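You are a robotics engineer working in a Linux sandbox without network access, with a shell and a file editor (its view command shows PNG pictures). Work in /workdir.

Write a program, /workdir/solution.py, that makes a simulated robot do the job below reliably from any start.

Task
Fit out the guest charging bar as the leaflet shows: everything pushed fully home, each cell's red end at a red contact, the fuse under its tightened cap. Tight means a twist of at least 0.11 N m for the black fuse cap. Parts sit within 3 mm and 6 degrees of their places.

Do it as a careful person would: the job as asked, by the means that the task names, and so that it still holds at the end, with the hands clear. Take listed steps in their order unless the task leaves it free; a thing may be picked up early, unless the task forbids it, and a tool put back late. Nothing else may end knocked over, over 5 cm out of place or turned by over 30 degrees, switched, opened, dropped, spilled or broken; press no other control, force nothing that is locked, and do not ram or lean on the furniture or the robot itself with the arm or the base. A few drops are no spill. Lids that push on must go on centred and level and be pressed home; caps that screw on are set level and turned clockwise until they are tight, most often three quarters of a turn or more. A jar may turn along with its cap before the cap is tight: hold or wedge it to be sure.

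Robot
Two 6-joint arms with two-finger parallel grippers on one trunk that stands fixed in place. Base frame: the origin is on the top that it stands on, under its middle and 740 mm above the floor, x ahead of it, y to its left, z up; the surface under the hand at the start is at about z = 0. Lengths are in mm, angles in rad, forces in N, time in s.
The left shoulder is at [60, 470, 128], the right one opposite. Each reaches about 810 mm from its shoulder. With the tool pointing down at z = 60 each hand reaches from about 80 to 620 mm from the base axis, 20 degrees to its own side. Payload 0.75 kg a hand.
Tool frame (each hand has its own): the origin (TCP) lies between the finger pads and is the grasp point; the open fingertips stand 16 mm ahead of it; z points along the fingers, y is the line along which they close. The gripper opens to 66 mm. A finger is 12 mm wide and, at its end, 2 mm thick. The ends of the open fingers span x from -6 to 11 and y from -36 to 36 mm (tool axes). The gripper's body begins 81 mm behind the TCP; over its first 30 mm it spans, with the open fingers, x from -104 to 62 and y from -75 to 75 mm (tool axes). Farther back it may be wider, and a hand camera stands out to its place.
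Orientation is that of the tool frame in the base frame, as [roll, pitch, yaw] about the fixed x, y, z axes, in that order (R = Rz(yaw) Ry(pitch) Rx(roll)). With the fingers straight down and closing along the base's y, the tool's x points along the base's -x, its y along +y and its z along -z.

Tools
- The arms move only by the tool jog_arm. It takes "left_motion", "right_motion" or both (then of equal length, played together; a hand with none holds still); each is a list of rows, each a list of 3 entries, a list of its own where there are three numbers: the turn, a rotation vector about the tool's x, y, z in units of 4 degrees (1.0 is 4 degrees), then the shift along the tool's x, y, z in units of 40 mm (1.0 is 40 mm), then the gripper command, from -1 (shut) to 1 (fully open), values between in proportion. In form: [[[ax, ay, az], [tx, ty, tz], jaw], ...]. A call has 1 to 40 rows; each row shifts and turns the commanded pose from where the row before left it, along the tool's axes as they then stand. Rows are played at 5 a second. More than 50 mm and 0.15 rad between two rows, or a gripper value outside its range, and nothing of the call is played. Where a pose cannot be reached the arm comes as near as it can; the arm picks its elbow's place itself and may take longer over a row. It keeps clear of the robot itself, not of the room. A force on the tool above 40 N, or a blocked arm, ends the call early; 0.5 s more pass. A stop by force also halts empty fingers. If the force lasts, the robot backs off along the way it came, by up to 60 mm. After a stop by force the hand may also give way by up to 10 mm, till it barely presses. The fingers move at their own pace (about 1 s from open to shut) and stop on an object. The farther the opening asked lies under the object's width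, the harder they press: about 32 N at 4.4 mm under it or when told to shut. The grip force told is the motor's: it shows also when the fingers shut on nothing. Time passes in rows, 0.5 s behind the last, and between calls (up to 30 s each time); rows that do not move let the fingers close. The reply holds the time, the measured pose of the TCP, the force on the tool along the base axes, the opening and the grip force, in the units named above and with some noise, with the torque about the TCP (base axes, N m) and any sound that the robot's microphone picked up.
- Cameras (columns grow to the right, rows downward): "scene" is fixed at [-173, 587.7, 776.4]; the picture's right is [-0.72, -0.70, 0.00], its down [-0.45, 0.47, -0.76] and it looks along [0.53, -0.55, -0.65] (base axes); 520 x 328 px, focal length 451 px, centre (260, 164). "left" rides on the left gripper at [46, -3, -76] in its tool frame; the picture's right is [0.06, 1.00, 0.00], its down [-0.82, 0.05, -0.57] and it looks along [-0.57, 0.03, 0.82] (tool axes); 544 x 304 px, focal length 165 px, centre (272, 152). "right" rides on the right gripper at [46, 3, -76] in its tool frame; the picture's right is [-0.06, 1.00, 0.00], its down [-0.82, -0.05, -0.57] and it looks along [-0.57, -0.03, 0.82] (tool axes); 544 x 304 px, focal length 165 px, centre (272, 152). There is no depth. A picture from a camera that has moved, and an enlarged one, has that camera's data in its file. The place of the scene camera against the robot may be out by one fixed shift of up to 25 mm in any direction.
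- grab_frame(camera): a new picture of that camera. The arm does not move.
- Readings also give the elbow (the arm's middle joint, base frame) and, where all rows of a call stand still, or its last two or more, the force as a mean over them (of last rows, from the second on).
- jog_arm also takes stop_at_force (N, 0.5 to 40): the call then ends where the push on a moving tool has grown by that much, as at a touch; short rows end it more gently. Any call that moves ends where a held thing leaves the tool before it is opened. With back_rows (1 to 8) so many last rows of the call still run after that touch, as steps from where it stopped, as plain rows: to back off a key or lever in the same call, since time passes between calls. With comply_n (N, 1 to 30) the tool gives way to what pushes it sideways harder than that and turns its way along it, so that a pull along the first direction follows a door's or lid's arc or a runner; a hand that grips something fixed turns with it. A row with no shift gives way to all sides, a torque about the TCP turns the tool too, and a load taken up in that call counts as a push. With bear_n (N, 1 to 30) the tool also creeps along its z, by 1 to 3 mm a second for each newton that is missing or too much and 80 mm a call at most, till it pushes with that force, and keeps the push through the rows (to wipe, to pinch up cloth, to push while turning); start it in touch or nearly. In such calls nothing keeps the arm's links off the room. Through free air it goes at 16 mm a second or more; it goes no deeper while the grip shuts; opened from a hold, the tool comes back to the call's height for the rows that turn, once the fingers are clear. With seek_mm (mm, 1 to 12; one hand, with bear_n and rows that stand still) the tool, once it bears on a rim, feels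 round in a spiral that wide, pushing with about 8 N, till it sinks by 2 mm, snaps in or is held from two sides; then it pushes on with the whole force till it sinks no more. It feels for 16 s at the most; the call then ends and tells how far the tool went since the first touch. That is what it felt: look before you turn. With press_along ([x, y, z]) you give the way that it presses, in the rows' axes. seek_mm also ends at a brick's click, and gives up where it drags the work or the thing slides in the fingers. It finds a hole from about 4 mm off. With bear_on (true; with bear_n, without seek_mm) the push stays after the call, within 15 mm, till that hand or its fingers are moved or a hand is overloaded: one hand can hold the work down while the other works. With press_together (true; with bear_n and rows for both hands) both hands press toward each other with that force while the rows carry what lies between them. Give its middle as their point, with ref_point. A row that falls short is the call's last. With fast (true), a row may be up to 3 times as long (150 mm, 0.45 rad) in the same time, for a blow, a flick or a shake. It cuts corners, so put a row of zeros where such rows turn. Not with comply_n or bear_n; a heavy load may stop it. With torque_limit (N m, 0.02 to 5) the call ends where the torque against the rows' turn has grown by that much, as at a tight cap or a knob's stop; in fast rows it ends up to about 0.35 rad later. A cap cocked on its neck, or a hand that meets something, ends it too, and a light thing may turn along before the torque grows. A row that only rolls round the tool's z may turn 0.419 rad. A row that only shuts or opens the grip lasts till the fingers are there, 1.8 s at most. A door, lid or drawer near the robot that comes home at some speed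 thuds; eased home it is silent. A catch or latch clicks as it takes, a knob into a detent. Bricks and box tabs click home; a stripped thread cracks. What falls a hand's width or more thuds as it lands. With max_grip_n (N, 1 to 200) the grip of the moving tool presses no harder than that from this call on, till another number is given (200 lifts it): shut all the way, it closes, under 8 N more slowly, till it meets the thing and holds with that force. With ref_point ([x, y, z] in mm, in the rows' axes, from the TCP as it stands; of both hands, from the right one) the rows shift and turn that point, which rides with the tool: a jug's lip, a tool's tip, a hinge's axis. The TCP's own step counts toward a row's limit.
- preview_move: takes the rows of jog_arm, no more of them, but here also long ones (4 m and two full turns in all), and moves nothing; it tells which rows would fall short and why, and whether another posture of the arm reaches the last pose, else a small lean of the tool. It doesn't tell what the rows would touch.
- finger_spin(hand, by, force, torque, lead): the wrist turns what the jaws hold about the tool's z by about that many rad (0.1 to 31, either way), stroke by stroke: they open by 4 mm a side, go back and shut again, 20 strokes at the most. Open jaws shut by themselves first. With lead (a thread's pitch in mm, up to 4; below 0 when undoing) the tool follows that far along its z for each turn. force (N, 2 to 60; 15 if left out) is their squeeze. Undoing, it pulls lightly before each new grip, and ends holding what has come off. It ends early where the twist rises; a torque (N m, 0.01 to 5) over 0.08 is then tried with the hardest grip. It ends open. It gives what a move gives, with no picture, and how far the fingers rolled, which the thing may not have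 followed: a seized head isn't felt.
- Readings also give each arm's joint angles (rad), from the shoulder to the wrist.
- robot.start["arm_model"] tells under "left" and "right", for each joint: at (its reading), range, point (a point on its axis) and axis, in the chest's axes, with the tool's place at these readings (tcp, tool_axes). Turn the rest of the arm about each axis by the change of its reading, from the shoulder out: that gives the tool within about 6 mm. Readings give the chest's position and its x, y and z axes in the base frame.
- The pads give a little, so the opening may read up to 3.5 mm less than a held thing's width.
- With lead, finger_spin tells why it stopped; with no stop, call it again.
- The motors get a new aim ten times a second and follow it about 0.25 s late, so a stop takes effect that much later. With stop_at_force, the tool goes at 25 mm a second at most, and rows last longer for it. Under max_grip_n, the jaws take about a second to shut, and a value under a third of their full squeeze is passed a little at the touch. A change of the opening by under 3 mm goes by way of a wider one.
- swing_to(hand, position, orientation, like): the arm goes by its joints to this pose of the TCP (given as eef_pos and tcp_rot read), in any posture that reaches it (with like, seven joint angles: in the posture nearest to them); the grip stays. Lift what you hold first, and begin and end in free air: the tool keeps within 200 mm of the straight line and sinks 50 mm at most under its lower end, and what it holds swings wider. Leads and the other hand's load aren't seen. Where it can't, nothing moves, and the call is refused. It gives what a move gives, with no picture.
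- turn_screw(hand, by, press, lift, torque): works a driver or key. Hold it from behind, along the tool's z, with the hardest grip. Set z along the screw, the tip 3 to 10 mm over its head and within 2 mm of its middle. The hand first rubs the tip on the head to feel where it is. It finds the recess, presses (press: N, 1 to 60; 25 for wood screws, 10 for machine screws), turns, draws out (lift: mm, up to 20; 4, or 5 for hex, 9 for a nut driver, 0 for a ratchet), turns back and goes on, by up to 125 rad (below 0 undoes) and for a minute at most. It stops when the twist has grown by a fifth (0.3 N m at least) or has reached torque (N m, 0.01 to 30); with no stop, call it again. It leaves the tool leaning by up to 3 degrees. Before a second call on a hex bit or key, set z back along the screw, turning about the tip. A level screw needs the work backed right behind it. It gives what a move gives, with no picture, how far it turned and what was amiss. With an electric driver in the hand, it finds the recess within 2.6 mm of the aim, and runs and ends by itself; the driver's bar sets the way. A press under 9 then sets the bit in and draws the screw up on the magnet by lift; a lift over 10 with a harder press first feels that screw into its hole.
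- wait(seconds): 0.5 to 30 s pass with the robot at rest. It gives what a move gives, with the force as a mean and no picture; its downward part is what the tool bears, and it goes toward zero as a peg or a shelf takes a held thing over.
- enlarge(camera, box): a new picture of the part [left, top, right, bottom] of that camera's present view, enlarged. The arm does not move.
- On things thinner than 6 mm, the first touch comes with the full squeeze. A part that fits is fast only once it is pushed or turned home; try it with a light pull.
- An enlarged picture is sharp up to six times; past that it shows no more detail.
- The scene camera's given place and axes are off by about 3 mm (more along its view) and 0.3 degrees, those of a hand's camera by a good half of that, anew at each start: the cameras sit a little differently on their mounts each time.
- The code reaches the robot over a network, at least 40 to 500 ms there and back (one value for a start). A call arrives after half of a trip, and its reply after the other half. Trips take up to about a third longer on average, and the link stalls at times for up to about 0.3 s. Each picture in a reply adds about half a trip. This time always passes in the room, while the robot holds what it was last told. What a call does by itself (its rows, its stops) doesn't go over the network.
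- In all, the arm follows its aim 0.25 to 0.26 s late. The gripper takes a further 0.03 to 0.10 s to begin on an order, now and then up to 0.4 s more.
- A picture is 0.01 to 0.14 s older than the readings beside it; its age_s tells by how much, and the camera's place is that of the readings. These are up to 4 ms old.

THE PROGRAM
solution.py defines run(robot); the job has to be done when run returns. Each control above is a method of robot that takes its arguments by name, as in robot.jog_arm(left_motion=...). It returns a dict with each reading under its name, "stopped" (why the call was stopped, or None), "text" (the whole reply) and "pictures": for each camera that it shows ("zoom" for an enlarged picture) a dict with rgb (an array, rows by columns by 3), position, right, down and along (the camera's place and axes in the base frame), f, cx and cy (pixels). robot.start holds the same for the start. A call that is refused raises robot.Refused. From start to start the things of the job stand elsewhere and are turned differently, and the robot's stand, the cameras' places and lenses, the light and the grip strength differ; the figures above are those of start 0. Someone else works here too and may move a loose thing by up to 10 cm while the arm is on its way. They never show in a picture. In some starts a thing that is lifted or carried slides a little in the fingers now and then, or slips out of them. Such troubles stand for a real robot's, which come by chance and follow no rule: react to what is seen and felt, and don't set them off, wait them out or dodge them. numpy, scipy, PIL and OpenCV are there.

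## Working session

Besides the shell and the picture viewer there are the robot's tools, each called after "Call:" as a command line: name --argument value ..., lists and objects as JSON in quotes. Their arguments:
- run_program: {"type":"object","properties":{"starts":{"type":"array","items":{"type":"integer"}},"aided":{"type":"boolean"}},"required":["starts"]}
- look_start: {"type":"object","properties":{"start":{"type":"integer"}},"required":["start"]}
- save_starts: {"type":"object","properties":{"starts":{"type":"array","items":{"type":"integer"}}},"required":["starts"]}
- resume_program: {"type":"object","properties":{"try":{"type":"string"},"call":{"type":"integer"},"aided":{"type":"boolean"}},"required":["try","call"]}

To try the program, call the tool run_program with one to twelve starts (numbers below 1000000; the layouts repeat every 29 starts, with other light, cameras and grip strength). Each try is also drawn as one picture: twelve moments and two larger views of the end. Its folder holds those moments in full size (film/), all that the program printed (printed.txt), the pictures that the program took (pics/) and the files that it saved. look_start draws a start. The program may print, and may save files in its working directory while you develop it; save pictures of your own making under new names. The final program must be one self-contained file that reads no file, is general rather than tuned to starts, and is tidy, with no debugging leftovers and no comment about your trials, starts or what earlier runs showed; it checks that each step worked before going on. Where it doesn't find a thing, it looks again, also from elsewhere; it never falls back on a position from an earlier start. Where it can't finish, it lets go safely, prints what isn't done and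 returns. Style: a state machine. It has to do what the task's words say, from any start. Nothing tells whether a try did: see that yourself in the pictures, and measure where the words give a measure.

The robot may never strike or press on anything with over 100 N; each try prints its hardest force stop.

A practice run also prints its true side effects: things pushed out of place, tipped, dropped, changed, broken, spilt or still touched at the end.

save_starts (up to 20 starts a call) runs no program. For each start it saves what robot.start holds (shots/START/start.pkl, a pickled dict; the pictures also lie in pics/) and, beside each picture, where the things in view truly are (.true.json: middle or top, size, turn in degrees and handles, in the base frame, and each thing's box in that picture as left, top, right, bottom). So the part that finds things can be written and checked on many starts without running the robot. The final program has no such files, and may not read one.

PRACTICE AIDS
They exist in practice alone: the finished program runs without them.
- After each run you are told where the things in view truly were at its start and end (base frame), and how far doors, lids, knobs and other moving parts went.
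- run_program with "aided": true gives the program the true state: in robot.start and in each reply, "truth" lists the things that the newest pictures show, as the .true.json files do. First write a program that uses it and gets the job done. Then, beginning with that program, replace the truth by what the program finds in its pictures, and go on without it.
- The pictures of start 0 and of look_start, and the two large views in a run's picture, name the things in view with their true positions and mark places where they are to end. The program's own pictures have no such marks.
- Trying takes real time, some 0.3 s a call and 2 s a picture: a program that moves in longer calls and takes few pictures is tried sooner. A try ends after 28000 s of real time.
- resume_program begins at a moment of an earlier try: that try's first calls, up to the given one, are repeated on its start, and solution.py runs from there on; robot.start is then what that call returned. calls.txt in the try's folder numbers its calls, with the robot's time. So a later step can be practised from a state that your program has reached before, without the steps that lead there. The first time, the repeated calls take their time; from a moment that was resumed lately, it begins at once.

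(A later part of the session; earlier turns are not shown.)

```bash
sed -n 1050,1560p /workdir/solution.py
```

```text
    seat: np.ndarray
    entry: float                # its height over the seat where the two first meet
    play: float                 # how far aside it may be there and still go in
    host: "Part" = None
    fitting: Fitting = PLUG
    best_tilt: float = 0.0      # the grip's tilt that shows the camera best how it meets its seat
    least_support: float = 0.3  # what a close look must show of its edges
    frame: np.ndarray = None
    seated: bool = False
    setbacks: int = 0
    stopovers: int = 0
    doubts: int = 0             # how often it was seen not quite home
    sounds: str = ""            # what was heard as it was seated
    failures: list = field(default_factory=list)    # poses of the tool at which a grip did not serve
    ruled_out: list = field(default_factory=list)   # places where a close look did not show it

    def __post_init__(self):
        self.grips = [grip for grip in self.grips
                      if self.shape.distance(apply(grip.tool, both_fingers(INNER_FACE, grip.width))).min() > 0]

    def templates(self):
        return Templates(self.shape, self.folds)

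    @property
    def middle(self):
        return apply(self.frame, self.shape.centre)

    def rule_out(self):
        """Forget the part's pose, and look for it elsewhere first."""
        self.ruled_out, self.frame = self.ruled_out[-3:] + [self.middle * (1, 1, 0) + 25 * EZ], None

    def nearest_alike(self, frame, other):
        """Of the poses that look like the first, the one nearest to the other."""
        between = frame[:3, :3].T @ other[:3, :3]
        angle = np.arctan2(between[1, 0] - between[0, 1], between[0, 0] + between[1, 1])
        return frame @ spin(round(angle * self.folds / (2 * np.pi)) * 2 * np.pi / self.folds if self.folds else angle)

    def turned(self, frame, axes):
        """The pose turned about the middle of the part's body, along its own axes."""
        body = self.shape.solids[0].points.mean(0) if self.folds else self.shape.centre
        return frame @ pose(body, axes) @ pose(-body)

    def squared(self, frame):
        """The nearest pose that stands or lies flat."""
        upward = frame[2, :3]
        sides = np.eye(3) if self.folds else np.array([EZ, unit(upward * (1, 1, 0))])
        side = sides[np.argmax(np.abs(sides @ upward))]
        return self.turned(frame, turn_between(side * np.sign(side @ upward), upward))

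    def mistakable(self, frame):
        """Poses that have nearly the same outline."""
        quarters = [EX * 2] + ([EZ, 2 * EZ, EX, -EX, EY, -EY] if self.folds else [])
        return [self.turned(frame, turn(quarter * np.pi / 2)) for quarter in quarters]


def leaflet_parts():
    """The parts in the order of the leaflet."""
    def socket(number):
        return pose((0, (3 - number) * PITCH, PLATE_TOP)) @ spin(90 * DEG)

    def slot(x, y):
        return pose((x, y, BLOCK_TOP)) @ spin(90 * DEG)

    def box_grips(length, width, heights, beyond=6.0):
        return [grip for k, height in enumerate(heights) for bearing, size, cost in ((0, length, 0), (90, width, 0.2))
                for grip in grips_across([bearing], size, height, beyond, cost + 0.2 * k)]

    def beside_pins(height, distance=5):
        return grips_lengthwise(0, height, 0, 4.0, range(45, 136, 15), (0, -distance)) \
            + grips_lengthwise(0, height, 0, 4.0, range(225, 316, 15), (0, distance))

    grips = grips_across(AROUND, 6.3, 27, 3.5, tilts=range(-40, 41, 10)) + grips_lengthwise(0, 32, 2.3, 7.0) \
        + grips_across(AROUND, 6.3, 23, -1.8, 1.0, (-50, 50)) + grips_across(AROUND, 6.3, 16, 2.3, 1.0, (-90, 90))
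    fuse = Part("fuse", fuse_shape(), 0, ("white", 9), grips, [EX], pose((0, -205, 4)), pose((0, HOLDER_Y, 29)), 18, 0.8,
                fitting=DROP, least_support=0.34)

    grips = grips_across(AROUND, 24, 16, tilts=[0], pad=0) + grips_lengthwise(0, 26, 2, 4.0) \
        + grips_across(AROUND, 24, 13, 4, 0.5, (-150, -142, -90, -38, -30, -15, 15, 30, 38, 90, 142, 150)) \
        + grips_across(AROUND, 24, 16, 3, 4.0, (-58, -48, 48, 58), seats=False)
    cap = Part("fuse cap", cap_shape(), 0, ("black", 24), grips, [EZ, EX], None, pose((0, HOLDER_Y, 40)), 8, 0.8,
               fitting=SCREW, least_support=0.38)

    grips = grips_across([90], 5, 12) + grips_across([0], 26, 13.5, 3, 1.2) + grips_across([0], 36, 1.25, 4, 2.0, seats=False)
    blank = Part("green blanking plug", blank_shape(), 2, ("green", 30), grips, [unit((0, 18.5, 16.6)), EZ], slot(-30, -140),
                 socket(5), 19, 1.5)

    grips = grips_across([90], 50, 13) + grips_across([0], 62, 15, 3, 4.0) + beside_pins(24, 10) \
        + [grip for x in (-17.25, 17.25) for grip in grips_across([90], 45.2, 29, 3, 3.0, (-20, 0, 20), seats=False, aside=(x, 0))] \
        + [grip for x in (-18, 18) for grip in grips_across([90], 50, 15, 3, 2.0, range(-120, 121, 30), seats=False, aside=(x, 0))]
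    silver = Part("silver battery charger", cell_charger_shape(), 1, ("red", 9), grips, [EZ, EX, -EX], slot(-30, -50), socket(4), 19, 1.5)

    grips = grips_across(AROUND, 14.4, 0, 4, tilts=(-120, -105, -90, -75, -60, 60, 75, 90, 105, 120)) \
        + [grip for along in (-16, -7, 7, 16) for grip in grips_across(AROUND, 14.4, along, 4, 0.5, (-90, 90))] \
        + grips_lengthwise(-25.25, 25.25, 3)
    cells = [Part("purple cell", cell_shape(), 0, ("purple", 20), grips, [EX], None, pose((0, y, 33.2), ALONG_X), 11.6, 1.1, silver, CLIP)
             for y in (-12.5, 12.5)]

    grips = box_grips(38, 36, (15, 20)) + beside_pins(28)
    red = Part("red travel adaptor", adaptor_shape(), 2, ("red", 36), grips, [EX, EY, EZ], slot(-30, 40), socket(3), 19, 1.5,
               least_support=0.38)

    grips = box_grips(38, 26, (22, 30)) + beside_pins(40)
    black, white = (Part(colour + " USB charger", usb_charger_shape(colour), 2, (colour, 34), grips, [EX, EY], slot(-30, y),
                         socket(number), 19, 1.5, least_support=0.48) for colour, y, number in (("black", 115, 2), ("white", 190, 1)))

    grips = box_grips(28, 28, (16, 22)) + beside_pins(30)
    blue = Part("blue flat-pin charger", flat_pin_shape(), 2, ("blue", 28), grips, [EX, EY], slot(38, -5), pose(28 * EZ), 16, 1.0, red,
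                best_tilt=20 * DEG, least_support=0.4)

    grips = grips_across([90], 12, 16) + grips_across([0], 20, 11, 3) + grips_across([0], 42, 49, 3, 1.5)
    fan = Part("teal mini fan", fan_shape(), 2, ("teal", 28), grips, [EY], slot(38, 75), pose(40 * EZ), 9, 0.6, black, USB, 35 * DEG)

    grips = box_grips(20, 12, (10,), 3) + grips_across(range(0, 180, 30), 28, 35.5, 5, 0.8, rounded=True) \
        + grips_lengthwise(-9, 50, 4, 3.5, gentle=True)
    light = Part("yellow night light", night_light_shape(), 2, ("yellow", 26), grips, [unit((0, 1, 0.26))], slot(38, 155), pose(40 * EZ),
                 9, 0.6, white, USB, 30 * DEG, 0.42)
    return [fuse, cap, blank, silver, *cells, red, black, white, blue, fan, light]


# ---------------------------------------------------------------- the room

def edge_points(corners, spacing):
    """Points along a closed polygon."""
    return np.vstack([np.linspace(a, b, int(norm(b - a) / spacing) + 2)[:-1] for a, b in zip(corners, np.roll(corners, -1, 0))])


def finger_points():
    sections = [(16, -3, 8.5, 0, 2), (-38, -20, 20, 4.5, 19), (-55, -25, 31, 4.5, 23), (-81, -25, 25, 4.5, 23)]
    rings = []
    for z in (16, 12, 7, 1, -6, -14, -23, -33, -44, -55, -68):
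        low, high, inner, outer = (np.interp(-z, [-s[0] for s in sections], [s[k] for s in sections]) for k in range(1, 5))
        rings.append(edge_points(rectangle(high - low, outer - inner, z, (low + high) / 2, (inner + outer) / 2), 8 - z / 8))
    return np.vstack(rings)


def body_points():
    half = [(62, 25), (32, 75), (-35, 75), (-104, 28)]
    outline = np.array([(x, y, 0.0) for x, y in half + [(x, -y) for x, y in half[::-1]]])
    rings = [edge_points(outline * size, 14) - 80 * EZ for size in (0.2, 0.4, 0.6, 0.8, 1)]
    rings += [edge_points(outline, 18) - z * EZ for z in (100, 125)]
    return np.vstack(rings + [circle(12, -72, 46, count=6), lathe([(55, -155), (45, -190), (40, -230)], count=10)])


FINGER_POINTS, BODY_POINTS = finger_points(), body_points()
FINGER_TIP = FINGER_POINTS[FINGER_POINTS[:, 2] > 10]
INNER_FACE = np.array([(x, 0.2 + 0.03 * back, 16 - back) for back in range(0, 55, 3)
                       for x in np.linspace(-3 - 0.33 * back, 8.5 + 0.23 * back, 7)])


def both_fingers(points, opening):
    one = points + EY * opening / 2
    return np.vstack([one, one * (1, -1, 1)])


def clearance(points, things, enough=25.0):
    """The least distance of the points from the table and the things, up to enough."""
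    least = min(points[:, 2].min(), enough)
    low, high = points.min(0), points.max(0)
    for shape, frame in things:
        middle = apply(frame, shape.centre)
        if norm(np.clip(middle, low, high) - middle) < shape.radius + least:
            local = (points - frame[:3, 3]) @ frame[:3, :3]
            near = np.maximum(shape.low - local, local - shape.high).max(1) < least
            if near.any():
                least = min(least, float(shape.distance(local[near]).min()))
    return least


class Scene:
    """Where everything is believed to be."""

    def __init__(self):
        self.bar = self.block = None
        self.leaflets, self.clutter = [], []
        self.parts = leaflet_parts()

    @property
    def loose(self):
        return [part for part in self.parts if not part.seated]

    def things(self, *without):
        """All but some parts or shapes, as (shape, pose)."""
        fixed = [(BAR, self.bar), (BLOCK, self.block), (TRUNK, np.eye(4))] + [(LEAFLET, frame) for frame in self.leaflets]
        fixed += [(shape, np.eye(4)) for shape in self.clutter]
        loose = [(part.shape, part.frame) for part in self.parts if part not in without]
        return [(shape, frame) for shape, frame in fixed + loose if frame is not None and shape not in without]

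    def base_of(self, part):
        """What the part is seated on, as (shape, pose)."""
        return (BAR, self.bar) if part.host is None else (part.host.shape, part.host.frame)

    def seat_of(self, part):
        return self.base_of(part)[1] @ part.seat

    def places_of(self, part):
        """The poses in which the part reaches into something else."""
        return [base @ place for base, place in ((self.base_of(part)[1], part.seat), (self.block, part.slot))
                if base is not None and place is not None]


# ---------------------------------------------------------------- finding things

def on_table(frame, shift, angle):
    """The prior of a thing that stands flat."""
    return frame, stiffness((shift, shift, 0.3), (0.001, 0.001, angle))


def find_block(views, scene):
    guesses = [scene.bar @ pose((x, y, 0)) for x in (148, 175) for y in range(-100, 101, 33)]
    fits = [fit_shape(views, BLOCK, guess, (22, 14, 8, 4, 2), on_table(guess, 50, 0.1), [(BAR, scene.bar)]) for guess in guesses]
    best = max(fits, key=lambda fit: fit.support)
    return best.frame if best.support > 0.4 else None


def find_leaflets(views, scene):
    """The leaflets that stand in a row behind the block."""
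    guesses = [scene.bar @ pose((342, y, 0)) for y in range(-760, 761, 40)]
    fits = [fit_shape(views, LEAFLET, guess, (24, 14, 8), on_table(guess, 30, 0.04)) for guess in guesses]
    fits = [fit_shape(views, LEAFLET, fit.frame, (4, 2), on_table(fit.frame, 30, 0.04)) for fit in fits if fit.support > 0.3]
    found = []
    for fit in sorted(fits, key=lambda fit: (0.45 - fit.support) * fit.length):
        if fit.support > 0.45 and fit.length > 100 and all(norm(fit.frame[:3, 3] - other[:3, 3]) > 420 for other in found):
            found.append(fit.frame)
    return found


def find_clutter(views, scene):
    """Large coloured things that belong to other jobs, each as a low prism."""
    clutter = []
    for view in views:
        image = view.image(1)
        coloured = (image.min(-1) < 0.62 * image.max(-1)) & (image.max(-1) > 0.3)
        strange = np.uint8(coloured & (cv2.dilate(view.mask(scene.things(TRUNK)), np.ones((13, 13))) == 0))
        strange = cv2.morphologyEx(strange, cv2.MORPH_OPEN, np.ones((5, 5)))
        for contour in cv2.findContours(strange, cv2.RETR_EXTERNAL, cv2.CHAIN_APPROX_SIMPLE)[0]:
            outline = np.float32(view.on_level(cv2.convexHull(contour)[:, 0], 14)[:, :2])
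            if cv2.contourArea(outline) > 4500:
                corners = cv2.approxPolyDP(outline, 3, True)[:, 0]
                clutter.append(Shape([Solid(np.array([(x, y, z) for x, y in corners for z in (0, 34)], float))]))
    return clutter


def standing_out(view, colour, scene, without):
    """How much each pixel that no known thing explains has this colour."""
    image = view.image()
    known = [(shape, view.camera @ frame) for shape, frame in view.covers] + scene.things(BLOCK, TRUNK, LEAFLET, BAR, without)
    free = cv2.dilate(view.mask(known), np.ones((5, 5))) == 0
    bar, block, leaflets = (view.mask([thing for thing in scene.things() if thing[0] is kind]) for kind in (BAR, BLOCK, LEAFLET))
    like = likeness(colour, image) * free
    if colour == "black":
        return like * np.where(bar, 0.5, 1)
    if colour != "white":
        return like * np.where(leaflets, 0.6, 1)
    free &= cv2.dilate(bar | leaflets, np.ones((5, 5))) == 0
    table = np.float32(free & (block == 0) & (like > 0.5))
    usual = cv2.blur(image[..., 2] * table, (91, 91)) / (cv2.blur(table, (91, 91)) + 1e-3)
    brighter = image[..., 2] / (usual + 1e-3)
    return like * free * np.where(cv2.erode(block, np.ones((5, 5))), ramp(image[..., 2], 0.3, 0.6), ramp(brighter, 1.05, 1.25))


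def blobs(image, size):
    """The round bright patches of about this size in pixels, as (strength, pixel)."""
    smooth = cv2.GaussianBlur(np.float32(image), (0, 0), 0.38 * size) * (0.38 * size) ** 2 / 2
    xx, xy, yy = (cv2.Sobel(smooth, -1, order, 2 - order) for order in (2, 1, 0))
    heat = -(xx + yy) / 2 - np.hypot((xx - yy) / 2, xy)
    peaks = (heat == cv2.dilate(heat, np.ones((2 * int(size / 2) + 5,) * 2, np.uint8))) & (heat > 0.06)
    return [(heat[row, column], (column, row)) for row, column in np.argwhere(peaks)]


def likelihood(part, place, scene):
    """How much a place counts for a part: less far from the block, and where it has been looked for in vain."""
    in_vain = sum(norm((place - other)[:2]) < 25 for other in part.ruled_out)
    return (0.7 + 0.3 * ramp(norm(place - scene.block[:3, 3]), 520, 380)) * 0.7 ** in_vain


def seeds_of(part, views, scene):
    """Places, with the view that shows them, that have a patch like the part's; the likeliest first."""
    colour, size = part.patch
    seeds = []
    for view in views:
        for strength, pixel in blobs(standing_out(view, colour, scene, part), size * view.f / (view.camera[2, 3] - 28)):
            place = view.on_level(pixel, 28)
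            if norm((place[0] - 60, abs(place[1]) - 470)) > 130:
                whole = view.shows(place + circle(part.shape.radius, 0, count=12)).mean()
                free = ramp(clearance(place[None], scene.things(part, BLOCK)), -7, 0)
                seeds.append((strength * (0.3 + 0.7 * whole) * (0.3 + 0.7 * free) * likelihood(part, place, scene) ** 3, view, place))
    return [seed[1:] for seed in sorted(seeds, key=lambda seed: -seed[0])]


def colour_share(part, frame, view, others):
    """How much of what a view shows of the part's coloured solids has their colours."""
    eye, likes = apply(inv(frame), view.camera[:3, 3]), []
    for k, solid in enumerate(part.shape.solids):
        if solid.colour != "any":
            low, high = solid.points.min(0), solid.points.max(0)
            points = (low + high) / 2 + 0.42 * (high - low) * sphere_points(int(norm(high - low) ** 2 / 60))
            points = apply(frame, points[~part.shape.hides(eye, points, np.full(len(points), k))])
            pixels = view.project(points[view.shows(points, others)])[0]
            if len(pixels):
                likes += list(likeness(solid.colour, view.sample(pixels[None]))[0])
    return np.mean(likes) if likes else 1.0


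def judged(part, fit, views, scene):
    """The fit, raised out of the table, and believed the less the more it is wrongly coloured, upended, sunk or floating."""
    colour = np.mean([colour_share(part, fit.frame, view, scene.things(part, TRUNK)) for view in views])
    sunk = max(-apply(fit.frame, part.shape.points)[:, 2].min(), 0)
    toward = np.mean([unit(view.camera[:3, 3] - fit.frame[:3, 3]) for view in views], axis=0)
    fit.frame = shifted(fit.frame, sunk * toward / max(toward[2], 0.5))
    middle = apply(fit.frame, [part.shape.centre])
    body = apply(fit.frame, part.shape.hull[part.shape.hull[:, 2] >= 0])
    everything = apply(fit.frame, part.shape.hull)
    things = scene.things(part)
    outside = min(clearance(middle, things) - 8, clearance(everything, things))
    for place in scene.places_of(part):
        if norm((fit.frame - place)[:2, 3]) < 10:
            outside = clearance(body, things) if part.fitting in (PLUG, USB) else 0
    fit.belief = ramp(colour, 0.1, 0.55) * (1 - 0.35 * ramp(lean_of(fit.frame), 105 * DEG, 140 * DEG)) * ramp(outside, -20, -7) \
        * ramp(sunk * min(len(views), 2), 30, 10) * ramp(clearance(apply(fit.frame, part.shape.points), things), 20, 4)
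    if part.fitting is DROP:    # any straight edge would do for one side of the thin, colourless fuse
        fit.belief *= ramp(fit.lopsided, 0.7, 0.28)
    return fit


def fit_part(part, views, guesses, scene, spread):
    """The part's best pose near any of the guesses, in the sharpest views that show it."""
    others = scene.things(part, TRUNK)
    middle = apply(guesses[0], part.shape.centre)
    around = apply(guesses[0], part.shape.solids[0].points)
    shown = [view.shows(around, others).mean() for view in views]
    views = [view for view, share in zip(views, shown) if share > max(0.6 * max(shown), 0.2)]
    views = sorted(views, key=lambda view: view.f / norm(view.camera[:3, 3] - middle))[-3:]
    if not views:
        return Fit(guesses[0])

    def best_of(starts, reach, lean, fits=()):
        fits = [*fits, *(judged(part, fit_shape(views, part.shape, start, narrowing(reach, views, start),
                                                (start, stiffness(20, (lean, lean, 0.5))), others, 1.0), views, scene)
                         for start in starts)]
        return max(fits, key=lambda fit: fit.evidence)

    best = best_of(guesses, spread, 0.5)
    best = best_of([part.squared(guess) for guess in guesses], spread, 0.003, [best])
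    best = best_of(part.mistakable(best.frame), 6, 0.3, [best])
    better = judged(part, best_fit(views, part.shape, [best.frame], 6, None, others, 1.0), views, scene)
    best = max(best, better, key=lambda fit: fit.evidence)
    square = best_of([part.squared(best.frame)], 6, 0.002)
    return square if square.evidence > 0.9 * best.evidence else best


def search_near(part, view, place, radius, views, scene):
    """The part's best pose in any attitude about a place."""
    others = scene.things(part, TRUNK, BLOCK, BAR, LEAFLET)
    fits = [fit_shape([view], part.shape, guess, narrowing(5, [view], guess), (guess, stiffness(12, 1.0)), others)
            for guess in part.templates.search(view, place, radius, 10, lambda attitudes: attitudes[:, 2, 2] > -0.6)]
    fits = sorted(fits, key=lambda fit: -fit.evidence * colour_share(part, fit.frame, view, others))[:4]
    if fits[0].support < 0.3:
        return Fit(fits[0].frame)
    return fit_part(part, views, [fit.frame for fit in fits], scene, 7)


def pinpoint(part, views, scene):
    """The part's best fit in close views of its place. The fuse shows little of itself in its slot, so that is tried first."""
    if part.fitting is DROP:
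        slot = scene.block @ part.slot
        fit = best_fit(views, part.shape, [slot], 6, (slot, stiffness((3, 3, 1.5), 0.003)), scene.things(part, TRUNK), 2.0)
        if fit.length > 35 and judged(part, fit, views, scene).sureness > part.least_support:
            return fit
    fits = [search_near(part, view, part.middle, 14, views, scene) for view in views]
    return max(fit_part(part, views, [part.frame], scene, 7), *fits, key=lambda fit: fit.evidence)


def see_base(part, view, guess, frame, scene, spread):
    """The pose in a view of what the part goes into, with the part at this pose before it."""
    shape, known = scene.base_of(part)
    others = scene.things(part, part.host, BAR, TRUNK) + [(part.shape, frame)]
    seat = apply(guess, part.seat[:3, 3])
    anchor = shifted(known, seat - apply(known, part.seat[:3, 3]))
    doubt = stiffness(0.6 * spread, (0.008, 0.008, 0.02 if part.host else 0.008), lever=seat - anchor[:3, 3])
    fit = best_fit([view], shape, [guess], spread, (anchor, doubt), others, tries=3 if spread > 3 else 0)
    return fit.frame if fit.support > 0.25 else guess


def plainness(part):
    """Parts that are easily mistaken for others are looked for last."""
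    colour, size = part.patch
    return colour in ("black", "white"), colour == "white", -size


def find_part(part, views, scene):
    """The part's best fit anywhere in the views."""
    best, tried = Fit(pose()), []
    if part.slot is not None:
        stored = scene.block @ part.slot
        best = fit_shape(views, part.shape, stored, (4, 2, 1.5), on_table(stored, 2, 0.05), scene.things(part), 1.0)
        best = judged(part, best, views, scene)
        best.belief *= likelihood(part, stored[:3, 3], scene)
        if best.sureness > 0.75 * part.least_support:
            return best
    for view, place in seeds_of(part, views, scene):
        if sum(norm(place - other) < 22 for other in tried) < (3 if norm(place - best.frame[:3, 3]) < 45 else 2):
            tried.append(place)
            fit = search_near(part, view, place, max(part.shape.radius - 0.6 * part.patch[1], 10), views, scene)
            fit.belief *= likelihood(part, apply(fit.frame, part.shape.centre), scene)
            best = max(best, fit, key=lambda fit: fit.evidence)
        sure = best.sureness * min(best.length / (8 * part.shape.radius), 1) ** 0.5
        if len(tried) > 1 + 40 * ramp(sure - part.least_support, 0.2, -0.05) ** 2:
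            break
    return best


# ---------------------------------------------------------------- planning

BACK, LIFT, HOVER = 80.0, 45.0, 30.0
VIEW_WAYS = np.array([EZ] + [turn(EZ * bearing * DEG) @ turn(EY * slant * DEG) @ EZ
                             for slant in (10, 20, 30, 42, 55) for bearing in range(0, 360, 30)])


def route_to(arm, goal, things, load=None, margin=20.0):
    """Joint angles that lead to a pose clear of the things, or None. The load is points in the tool's frame."""
    points = np.vstack([both_fingers(FINGER_POINTS[::2], arm.opening), BODY_POINTS] + ([] if load is None else [load]))
    stops = [arm.joints, arm.joints_for(goal)]
    ends = [arm.tool_at(joints) for joints in stops]
    rooms = [clearance(apply(tool, points), things) for tool in ends]
    for tool, joints in zip(ends, list(stops)):
        inward = unit((arm.shoulder - apply(tool, -HAND * EZ)) * (1, 1, 0))
        for height in (50, 110, 180, 250):
            trials = arm.joints_for(np.array([shifted(tool, height * EZ + inward * pull) for pull in range(0, 300, 10)]))
            stops.append(np.clip(trials[np.argmax(trials[:, 2] > min(joints[2], 0.6) - 0.01)], LOWEST, HIGHEST))
        stops.append(np.r_[arm.joints_for(pose((270, arm.sign * max(arm.sign * tool[1, 3], 60), 260), DOWN))[:5], joints[5]])

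    def span(first, second):
        return np.abs(stops[second] - stops[first]) @ (500, 400, 250, 150, 150, 80)

    def clear(first, second):
        for joints in np.linspace(stops[first], stops[second], int(span(first, second) / 25) + 2)[1:]:
            tool = arm.tool_at(joints)
            needed = min([margin] + [room - 2 + 0.1 * norm((tool - end)[:3, 3]) for room, end in zip(rooms, ends)])
            if clearance(apply(tool, points), things) < needed:
                return False
        return True

    queue, reached = [(0.0, [0])], set()
    while queue:
        length, path = heapq.heappop(queue)
        last = path[-1]
        if last not in reached and (last == 0 or clear(*path[-2:])):
            if last == 1:
                return [stops[k] for k in path[1:]]
            reached.add(last)
            for k in set(range(len(stops))) - reached:
                heapq.heappush(queue, (length + span(last, k) + span(k, 1) - span(last, 1) + 30, path + [k]))
    return route_to(arm, goal, things, load, margin / 2) if margin > 5 else None


def viewpoints(arm, target, distance):
    """Poses of the tool, by way and roll, from which its camera sees a point clear of the fingers."""
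    eyes = np.array([pose(target + distance * way, axes_from(-way, EY)) for way in VIEW_WAYS])
    rolls = np.array([spin(roll * DEG) for roll in range(0, 360, 30)])
    sight = pose(arm.mount[:3, 3], turn(EY * -9 * DEG))
    return eyes[:, None] @ rolls @ inv(sight)


def reach_cost(arm, tools, lift=LIFT, back=BACK):
    """How awkward it is for an arm to be at these poses, over them and behind them; infinite out of reach."""
    raised = tools.copy()
    raised[..., 2, 3] += lift
    least = np.min([leeway(arm.joints_for(poses)) for poses in (tools, raised, tools @ pose(-back * EZ))], axis=0)
    return np.where(least > 0.04, 1.5 * ramp(least, 0.3, 0.04) ** 2, np.inf)


def room_cost(tool, width, things, give=0.0, back=BACK):
    """How cramped the hand is as it comes to a grip or leaves it, and how wide it should open for that.

    The fingers may nudge things by as much as is given."""
    body = clearance(apply(tool, np.vstack([BODY_POINTS, BODY_POINTS[::3] - back * EZ])), things)
    best = (np.inf, min(width + 6, OPEN))
    if body < 5 - give:
        return best
    for opening in sorted({min(width + extra, OPEN) for extra in (16, 10, 6)}, reverse=True):
        points = both_fingers(FINGER_POINTS, opening)
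        path = np.vstack([points, both_fingers(FINGER_TIP, width + 2), both_fingers(FINGER_TIP, (width + opening) / 2)]
                         + [both_fingers(FINGER_TIP, opening) - step * EZ for step in (8, 16, 26, 38)])
        path = apply(tool, path)
        room = clearance(path, things, 5)
        if room > -0.5 - give and path[:, 2].min() > -0.5:
            best = min(best, (3 * (max(4.5 - room, 0) / 5) ** 2 + 0.8 * ramp(opening - width, 16, 6) ** 2, opening))
        if room > 4.5 or room < -8 - give:
            break
    return best[0] + 1.5 * ramp(body, 20, 5) ** 2, best[1]


def seating_cost(part, grip, tool):
    """How poorly a grip, with the tool so posed at the seat, serves to seat the part."""
    slant = np.arccos(np.clip(-tool[2, 2], -1, 1))
    if not grip.seats or slant > part.fitting.slant * DEG:
        return np.inf
    if part.fitting is CLIP:
        return (slant / (30 * DEG)) ** 2 + 20 * abs(tool[2, 1])
    return ((grip.tilt - part.best_tilt) / (45 * DEG)) ** 2 + 2.5 * (part.fitting is USB and slant > 65 * DEG)


def resting_places(part, scene, ups, present):
    """Poses other than the present one, with one of these ways up, in which a part can be set on the free table, and their cost."""
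    things, places = scene.things(part, BAR, TRUNK), []
    for y in (-250, -170, -80, 80, 170, 250):
        spot = np.array([scene.bar[0, 3] - 112, y, 0])
        if clearance(spot + lathe([(20, 13), (50, 13)], count=12), things) > 12:
            for up, yaw in itertools.product(ups, range(0, 360, 30)):
                frame = spin(yaw * DEG) @ pose(axes=turn_between(up, EZ)) @ pose(-part.shape.centre)
```

```bash
sed -n 1560,1960p /workdir/solution.py
```

```text
                frame = spin(yaw * DEG) @ pose(axes=turn_between(up, EZ)) @ pose(-part.shape.centre)
                frame = shifted(frame, spot - apply(frame, part.shape.points)[:, 2].min() * EZ)
                if norm(gap(part.nearest_alike(frame, present), present) * np.repeat([1, 60], 3)) > 40:
                    places.append((frame, 4.0 if up[2] > 0.9 and part.fitting is not SCREW else 2.5))
    return places


def places_to_leave(part, scene, arm, frame, inside, width):
    """Poses on the table, the best first, for a part at this pose that lies so in an arm's hand."""
    places = resting_places(part, scene, part.rests + [frame[2, :3], -inside[2, :3]], frame)
    if places:
        frames = np.array([part.nearest_alike(place, pose(axes=DOWN) @ inside) if not part.folds and abs(place[2, 2]) < 0.5 else place
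                           for place, _ in places])
        tools, things = frames @ inv(inside), scene.things(part)
        steady = np.array([max(abs(place[2, :3] @ up) for up in part.rests) > 0.98 for place in frames])
        costs = reach_cost(arm, tools) + [toll for _, toll in places] + 2.0 * ~steady + norm((frames - frame)[:, :3, 3]) / 300
        yield from (frames[k] for k in np.argsort(costs) if costs[k] < np.inf and room_cost(tools[k], width, things)[0] < np.inf)


@dataclass
class Leg:
    """One carry: by which arm and grip, and to which pose of the part."""
    arm: Arm
    grip: Grip
    goal: np.ndarray
    seats: bool


class Planner:
    """Finds the cheapest way to a part's seat, if need be with the part set down and gripped anew on the way."""

    def __init__(self, part, scene, arms, give=0.0, without=None):
        self.part, self.scene, self.arms, self.give, self.things = part, scene, arms, give, scene.things(part, without)
        self.frail = [other for other in scene.parts if other.seated and other.fitting is USB]
        self.tools = np.array([grip.tool for grip in part.grips])
        self.alike = np.unique([self.kind_of(grip) for grip in part.grips], axis=0, return_inverse=True)[1].ravel()
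        self.frames, self.tolls, self.backs, self.costs, self.checked = [], [], [], [], set()

    def kind_of(self, grip):
        """What is the same for grips that the part's symmetry turns into each other."""
        level = grip.tool[:, 1 if abs(grip.tool[2, 1]) < 0.5 else 2]
        bearing = complex(*level[:2]) ** self.part.folds
        return np.round(np.r_[grip.tool[2], grip.width, bearing.real, bearing.imag] + 1e-4, 2) + 0.0

    def awkwardness(self, tools, height, lift=LIFT, back=BACK):
        """For each arm the cost of these poses of the tool, at which the hand must keep a height over the table."""
        slant = np.arccos(np.clip(-tools[:, 2, 2], -1, 1))
        usable = ((tools[:, 2, :3] @ BODY_POINTS.T).min(1) + tools[:, 2, 3] > height) & (slant < 85 * DEG)
        costs = np.full((len(self.arms), len(tools)), np.inf)
        if usable.any():
            costs[:, usable] = [reach_cost(arm, tools[usable], lift, back) for arm in self.arms]
        for failed in self.part.failures:
            apart = np.minimum(angle_between(tools, failed), angle_between(tools, failed @ spin(np.pi)) + 15 * DEG)
            costs += 2.5 * ramp(apart, 50 * DEG, 0) * (norm(tools[:, :3, 3] - failed[:3, 3]) < 30)
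        return costs + 0.4 * (slant / (45 * DEG)) ** 2

    def tightness(self, tool, width, give, back=BACK):
        """The cost of the hand's room, and of coming near a seated USB part, which leans at a touch."""
        hand = np.vstack([both_fingers(FINGER_POINTS, width + 10), BODY_POINTS, BODY_POINTS[::3] - back * EZ])
        near = min((other.shape.distance(apply(inv(other.frame) @ tool, hand)).min() for other in self.frail), default=np.inf)
        return room_cost(tool, width, self.things, give, back)[0] + 3 * ramp(near, 11, 4) ** 2 if near > 4 - give else np.inf

    def add_place(self, frame, toll, height, lift=LIFT, back=BACK):
        self.frames.append(frame)
        self.tolls.append(toll)
        self.backs.append(back)
        self.costs.append(self.awkwardness(frame @ self.tools, height, lift, back) + [grip.cost / 2 for grip in self.part.grips])

    def check(self, place, k):
        """Add the cost of the room that a grip has at a place. Returns whether that was known already."""
        if (place, k) in self.checked:
            return True
        self.checked.add((place, k))
        grip, give = self.part.grips[k], self.give if place < 2 else 0.0
        self.costs[place][:, k] += self.tightness(self.frames[place] @ grip.tool, grip.width, give, self.backs[place])
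        return False

    def cheapest(self):
        """The cost and the carries, as (arm, place, grip, place, grip), of the way from place 0 to place 1."""
        order = np.argsort(self.alike, kind="stable")
        firsts = np.searchsorted(self.alike[order], np.arange(self.alike.max() + 1))
        kinds = np.minimum.reduceat(np.array(self.costs)[..., order], firsts, axis=2).reshape(len(self.frames), -1)
        onward, stops = [kinds[1]], []
        for _ in range(3):
            stops.append(kinds + ((kinds + onward[-1]).min(1) + self.tolls)[:, None])
            onward.append(np.minimum(kinds[1], stops[-1].min(0)))
        place, carries = 0, []
        total = (kinds[0] + onward[-1]).min()
        while place != 1 and total < np.inf:
            rest = onward.pop()
            choice = (kinds[place] + rest).argmin()
            goal = 1 if rest[choice] == kinds[1, choice] else stops[len(onward) - 1][:, choice].argmin()
            side, kind = divmod(choice, len(firsts))
            taken, left = (np.where(self.alike == kind, self.costs[end][side], np.inf).argmin() for end in (place, goal))
            carries.append((side, place, taken, goal, left))
            place = goal
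        return total, carries

    def solve(self):
        while True:
            total, carries = self.cheapest()
            if all([self.check(*end) for carry in carries for end in (carry[1:3], carry[3:5])]):
                return total, carries

    def first_leg(self):
        part, seat = self.part, self.scene.seat_of(self.part)
        self.add_place(part.frame, np.inf, 5)
        self.add_place(seat, np.inf, 5, part.entry + HOVER, 0)
        self.costs[1] += [seating_cost(part, grip, seat @ grip.tool) for grip in part.grips]
        total, carries = self.solve()
        if total > 4:
            for place in (0, 1):
                for k in np.flatnonzero(self.costs[place].min(0) < np.inf):
                    self.check(place, k)
            for frame, toll in resting_places(part, self.scene, part.rests + [part.frame[2, :3]] * (part.stopovers > 0), part.frame):
                self.add_place(frame, toll, 9)
            total, carries = self.solve()
        if not carries:
            return self.leg_aside() if self.costs[0].min() > 2.5 or part.stopovers <= part.setbacks else None
        side, _, taken, goal, left = carries[0]
        return Leg(self.arms[side], part.grips[taken], self.frames[goal] @ self.tools[left] @ inv(self.tools[taken]), goal == 1)

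    def leg_aside(self):
        """A carry to the free table, for which the grip may be askew."""
        part = self.part
        grips = [variant for grip in part.grips if (part.frame @ grip.tool)[2, 2] < -0.45 for variant in grip.variants()]
        tools = part.frame @ np.array([grip.tool for grip in grips]).reshape(-1, 4, 4)
        costs = self.awkwardness(tools, 5) + [grip.cost / 2 for grip in grips]
        queue = [(costs[side, k], False, side, k) for side, k in np.argwhere(costs < np.inf)]
        heapq.heapify(queue)
        while queue:
            cost, checked, side, k = heapq.heappop(queue)
            if checked:
                for goal in places_to_leave(part, self.scene, self.arms[side], part.frame, inv(grips[k].tool), grips[k].width):
                    return Leg(self.arms[side], grips[k], goal, False)
            elif (room := self.tightness(tools[k], grips[k].width, self.give)) < np.inf:
                heapq.heappush(queue, (cost + room, True, side, k))
        return None


# ---------------------------------------------------------------- moving and looking

class Setback(Exception):
    """A step did not work."""


def unless_stopped(stopped):
    if stopped:
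        raise Setback(str(stopped))


class Rig:
    """The two arms in the scene; one works while the other is parked."""

    def __init__(self, robot, scene):
        self.arms = [Arm(robot, "left"), Arm(robot, "right")]
        self.scene, self.sightings = scene, []

    def other(self, arm):
        return self.arms[arm is self.arms[0]]

    def home(self, arm):
        return pose((230, arm.sign * 480, 260), DOWN)

    def parked(self, arm):
        return norm(arm.tool[:3, 3] - self.home(arm)[:3, 3]) < 60

    def park(self, arm):
        if not self.parked(arm):
            arm.swing(route_to(arm, self.home(arm), self.scene.things()) or [arm.joints_for(self.home(arm))])

    def travel(self, arm, route):
        if route is None:
            raise Setback("there is no clear way")
        self.park(self.other(arm))
        unless_stopped(arm.swing(route))

    def look_at(self, target, distance, points, dislike, upright=0.0):
        """Photograph the points along the least disliked of the VIEW_WAYS to the target that a camera can take."""
        things, options = self.scene.things(), []
        for arm in self.arms:
            tools = viewpoints(arm, target, distance)
            costs = (dislike[:, None] + upright * (1 - (tools @ arm.mount)[..., 1, 0])).ravel()
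            tools = tools.reshape(-1, 4, 4)
            joints = arm.joints_for(tools)
            costs += 0.15 * np.abs(joints - arm.joints).sum(1) + 0.3 * self.parked(arm)
            options += [(costs[k], arm, tools[k]) for k in np.flatnonzero(leeway(joints) > 0.08)]
        for _, arm, tool in sorted(options, key=lambda option: option[0]):
            if clearance(apply(tool, np.vstack([both_fingers(FINGER_POINTS, OPEN), BODY_POINTS])), things) > 22:
                route = route_to(arm, tool, things)
                if route:
                    arm.jaw = 1.0
                    self.travel(arm, route)
                    return arm, arm.photograph(points)
        return None, None

    def hidden(self, target, distance, points, without):
        """For each of the VIEW_WAYS to a target, the share of the points that other things hide."""
        things = self.scene.things(without)
        return np.array([1 - in_sight(target + distance * way, points, things).mean() for way in VIEW_WAYS])

    def look_twice(self, target, distance, radius, points, without):
        """Views of a place from two sides, from which as few of the points as possible are hidden."""
        hidden, views = self.hidden(target, distance, points, without), []
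        for apart, strictness in ((15 * DEG, 1.5), (45 * DEG, 6)):
            angles = np.arccos(np.clip(VIEW_WAYS @ (unit(views[0].camera[:3, 3] - target) if views else EZ), -1, 1))
            view = self.look_at(target, distance, target + radius * sphere_points(30), 4 * hidden + strictness * (angles - apart) ** 2)[1]
            views += [view] if view else []
        return views

    def sight_bar(self, arm, view, reaches):
        """Add what a view shows of the bar to the calibration."""
        bar = self.scene.bar
        fit = None if bar is None else fit_shape([view], BAR, bar, reaches, None, self.scene.things(BAR, TRUNK, LEAFLET))
        if reaches[0] > 10 and (fit is None or fit.support < 0.62):
            found = find_bar(view)
            fit = found if found and (fit is None or found.frame[:3, 1] @ bar[:3, 1] > 0 and found.support > fit.support) else fit
        if fit is None or fit.support < 0.5 or fit.length < 600:
            return None
        self.sightings.append(Sighting.of(arm, view, fit))
        bar = pose(fit.frame[:3, 3] * (1, 1, 0), axes_from(EZ, fit.frame[:3, 1])) if bar is None else bar
        self.scene.bar = calibrate(self.arms, self.sightings, bar, 100.0)
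        return fit

    def calibrate(self, arm):
        """Find the arm's fingertips in its camera, and its joints' offsets and the colour white on the bar."""
        good = 0
        for x, y, z, yaw in ((240, 130, 270, 0), (300, 190, 230, -75), (330, 100, 200, 50),
                             (260, 20, 250, 0), (200, 60, 280, -20), (340, 260, 260, -30)):
            self.travel(arm, [arm.joints_for(pose((x, arm.sign * y, z), turn(EZ * arm.sign * yaw * DEG) @ DOWN))])
            if arm.mount is arm.told_mount:
                tips = fit_fingertips(arm, [arm.photograph(apply(arm.tool, box(20, 84, (-8, 20)))).picture])
                arm.mount = inv(tips.frame) @ arm.told_mount if tips.support > 0.4 else arm.mount
            bar = self.scene.bar
            view = arm.photograph(box((150, 380), (-380, 380), 80) if bar is None else apply(bar, box(160, (-290, 260), (30, 40))))
            fit = self.sight_bar(arm, view, (25, 16, 12, 9, 6, 4, 2.5, 1.5))
            if fit:
                plates = apply(fit.frame, np.vstack([rectangle(64, 64, PLATE_TOP, y=k * PITCH) for k in range(-2, 3)]))
                pixels = view.project(plates[view.shows(plates)])[0]
                arm.white = np.percentile(view.sample(pixels[None])[0] * view.white, 75, axis=0)
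                good += 1
            if good == 3:
                return
        if good < 2:
            raise Setback("the bar is not to be seen")

    def survey(self, shift):
        """Views of the whole work place from above. When shifted for another look, they also take in the foot of the trunk."""
        shots, targets = [], []
        for side in (-1, 1):
            targets += [np.array([50.0, side * 150, 20])] * any(shift)
            targets += [apply(self.scene.bar, (x, side * y - 10, 20)) + shift
                        for x, y in ((-60, 100), (-60, 300), (95, 300), (95, 100), (250, 100), (250, 300))]
        for target in targets:
            arm, view = self.look_at(target, 310, target + box(200, 420, 0), 6 * norm(VIEW_WAYS[:, :2]), 3.0)
            if view:
                shots.append((arm, arm.joints, view))
                self.sight_bar(arm, view, (6, 4, 2.5, 1.5))
        for arm, joints, view in shots:
            view.camera = arm.tool_at(joints) @ arm.mount
        return [view for _, _, view in shots]


class Hold:
    """A part in a hand."""

    def __init__(self, arm, part, grip):
        self.arm, self.part, self.grip = arm, part, grip
        self.pads = np.array([PAD_X, 0, 11])
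        self.inside = self.pinched(inv(arm.tool) @ part.frame)
        self.support = self.best_support = 0.0

    def pinched(self, inside):
        """The nearest pose in the hand in which the part lies flat between the pads."""
        off = gap(inside @ self.grip.tool @ pose(self.pads), pose(self.pads))
        return nudged(pose(self.pads), off * (1, 0, 1, 0, 1, 0)) @ pose(-self.pads) @ inv(self.grip.tool)

    @property
    def frame(self):
        return self.arm.tool @ self.inside

    @property
    def lost(self):
        return self.arm.opening < 2.0

    @property
    def load(self):
        return apply(self.inside, self.part.shape.hull)

    def tool_for(self, frame):
        return frame @ inv(self.inside)

    def check(self, stopped=None):
        if self.lost:
            raise Setback("it slipped out of the fingers")
        unless_stopped(stopped)

    def sight(self, view, others):
        """See anew how the part lies between the pads; search widely unless it is just as it was."""
        tool, shape, rounded = self.arm.tool, self.part.shape, self.grip.rounded
        expected = self.frame if rounded else tool @ self.pinched(self.inside)

        def fitted(guesses, slide, swing, tries):
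            twist = max(swing, 0.05) if rounded else 0.02
            doubt = stiffness((slide, 0.5, slide), (twist, swing, twist), tool[:3, :3], apply(tool, self.pads) - expected[:3, 3])
            return best_fit([view], shape, guesses, min(slide * 1.5, 4), (expected, doubt), others, tries=tries)

        fit = fitted([self.frame], 1.5, 0.004, 0 if self.support else 3)
        if fit.support < 0.9 * self.best_support or not self.support or rounded:
            slides = [np.r_[down * -tool[2, :3] * (1, 0, 1), 0, swing * DEG, 0]
                      for down, swing in itertools.product((0, 5, -5), (0, 10, -10, 22, -22))]
            guesses = [tool @ nudged(pose(self.pads), slide) @ pose(-self.pads) @ self.inside for slide in slides]
            slid = fitted(guesses + [self.frame @ spin(angle * DEG) for angle in (-24, -12, 12, 24) if rounded], 4.0, 0.2, 6)
            fit = slid if slid.evidence > 1.15 * max(fit.evidence, 0) else fit
        self.inside, self.support = inv(tool) @ fit.frame, fit.support
        self.best_support = max(self.best_support, fit.support)


class Aim:
    """Where a seat's opening may be, sideways from where it is seen, given the places at which it was not.

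    A part lies less surely along the pads than across them."""

    def __init__(self, play, closing):
        self.play = play
        steps = np.linspace(-1, 1, 41) * (2 + 3 * play)
        self.places = np.array(list(itertools.product(steps, repeat=2)))
        across = self.places @ unit(closing[:2])
        along = (norm(self.places) ** 2 - across ** 2) / (1 + 0.5 * play) ** 2
        self.odds = (1 + (across ** 2 + along) / (0.6 + 0.4 * play) ** 2) ** -2

    def catch(self, offsets):
        return ramp(norm(self.places - offsets[..., None, :]), self.play + 0.4, self.play - 0.3)

    def missed(self, *offsets):
        self.odds *= (1 - 0.5 * self.catch(np.array(offsets))).prod(0)

    def best(self):
        return self.places[(self.catch(self.places) @ self.odds).argmax()]


# ---------------------------------------------------------------- the job

MOST_STEPS, MOST_SETBACKS, MOST_STOPOVERS = 700, 12, 8
TIGHT = 0.22    # N m at the wrist: the 0.11 asked for, the joint's friction, and a margin
SURVEY_SHIFTS = ((0, 0, 0), (45, 70, 0), (-45, -70, 0), (0, 100, -50), (0, -100, -50))


class State(enum.Enum):
    CALIBRATE = enum.auto()
    SURVEY = enum.auto()
    CHOOSE = enum.auto()
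    LOCATE = enum.auto()
    SEARCH = enum.auto()
    PLAN = enum.auto()
    APPROACH = enum.auto()
    GRIP = enum.auto()
    CARRY = enum.auto()
    SET_DOWN = enum.auto()
    INSERT = enum.auto()
    PRESS = enum.auto()
    TIGHTEN = enum.auto()
    RELEASE = enum.auto()
    CHECK = enum.auto()
    INSPECT = enum.auto()
    RECOVER = enum.auto()
    FINISH = enum.auto()
    DONE = enum.auto()


class Job:
    """The state machine: each state is the method of its name, which returns the next state."""

    def __init__(self, robot):
        self.robot, self.scene = robot, Scene()
        self.rig = Rig(robot, self.scene)
        self.part = self.scene.parts[0]
        self.arm = self.leg = self.hold = None
        self.base = None        # the pose of what the part goes into, as the working arm sees it
        self.views = []
        self.support = 0.0      # how well the last close look showed the part's edges
        self.surveys = 0
        self.low = False        # whether the working hand is down among the things

    def run(self):
        state = State.CALIBRATE
        for step in itertools.count():
            if state is State.DONE:
                break
            if step > MOST_STEPS and state in (State.CHOOSE, State.LOCATE):
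                state = State.FINISH
            try:
                state = getattr(self, state.name.lower())()
            except Exception as trouble:
                print(f"{self.part.name}, {state.name.lower()}: {trouble}"[:110])
                self.part.setbacks += 1
                state = State.DONE if state is State.FINISH or self.part.setbacks > MOST_SETBACKS + 3 else State.RECOVER
        left = [part.name for part in self.scene.loose]
        print("Not done: " + ", ".join(left) if left else "The bar is fitted out.")

    # finding
```

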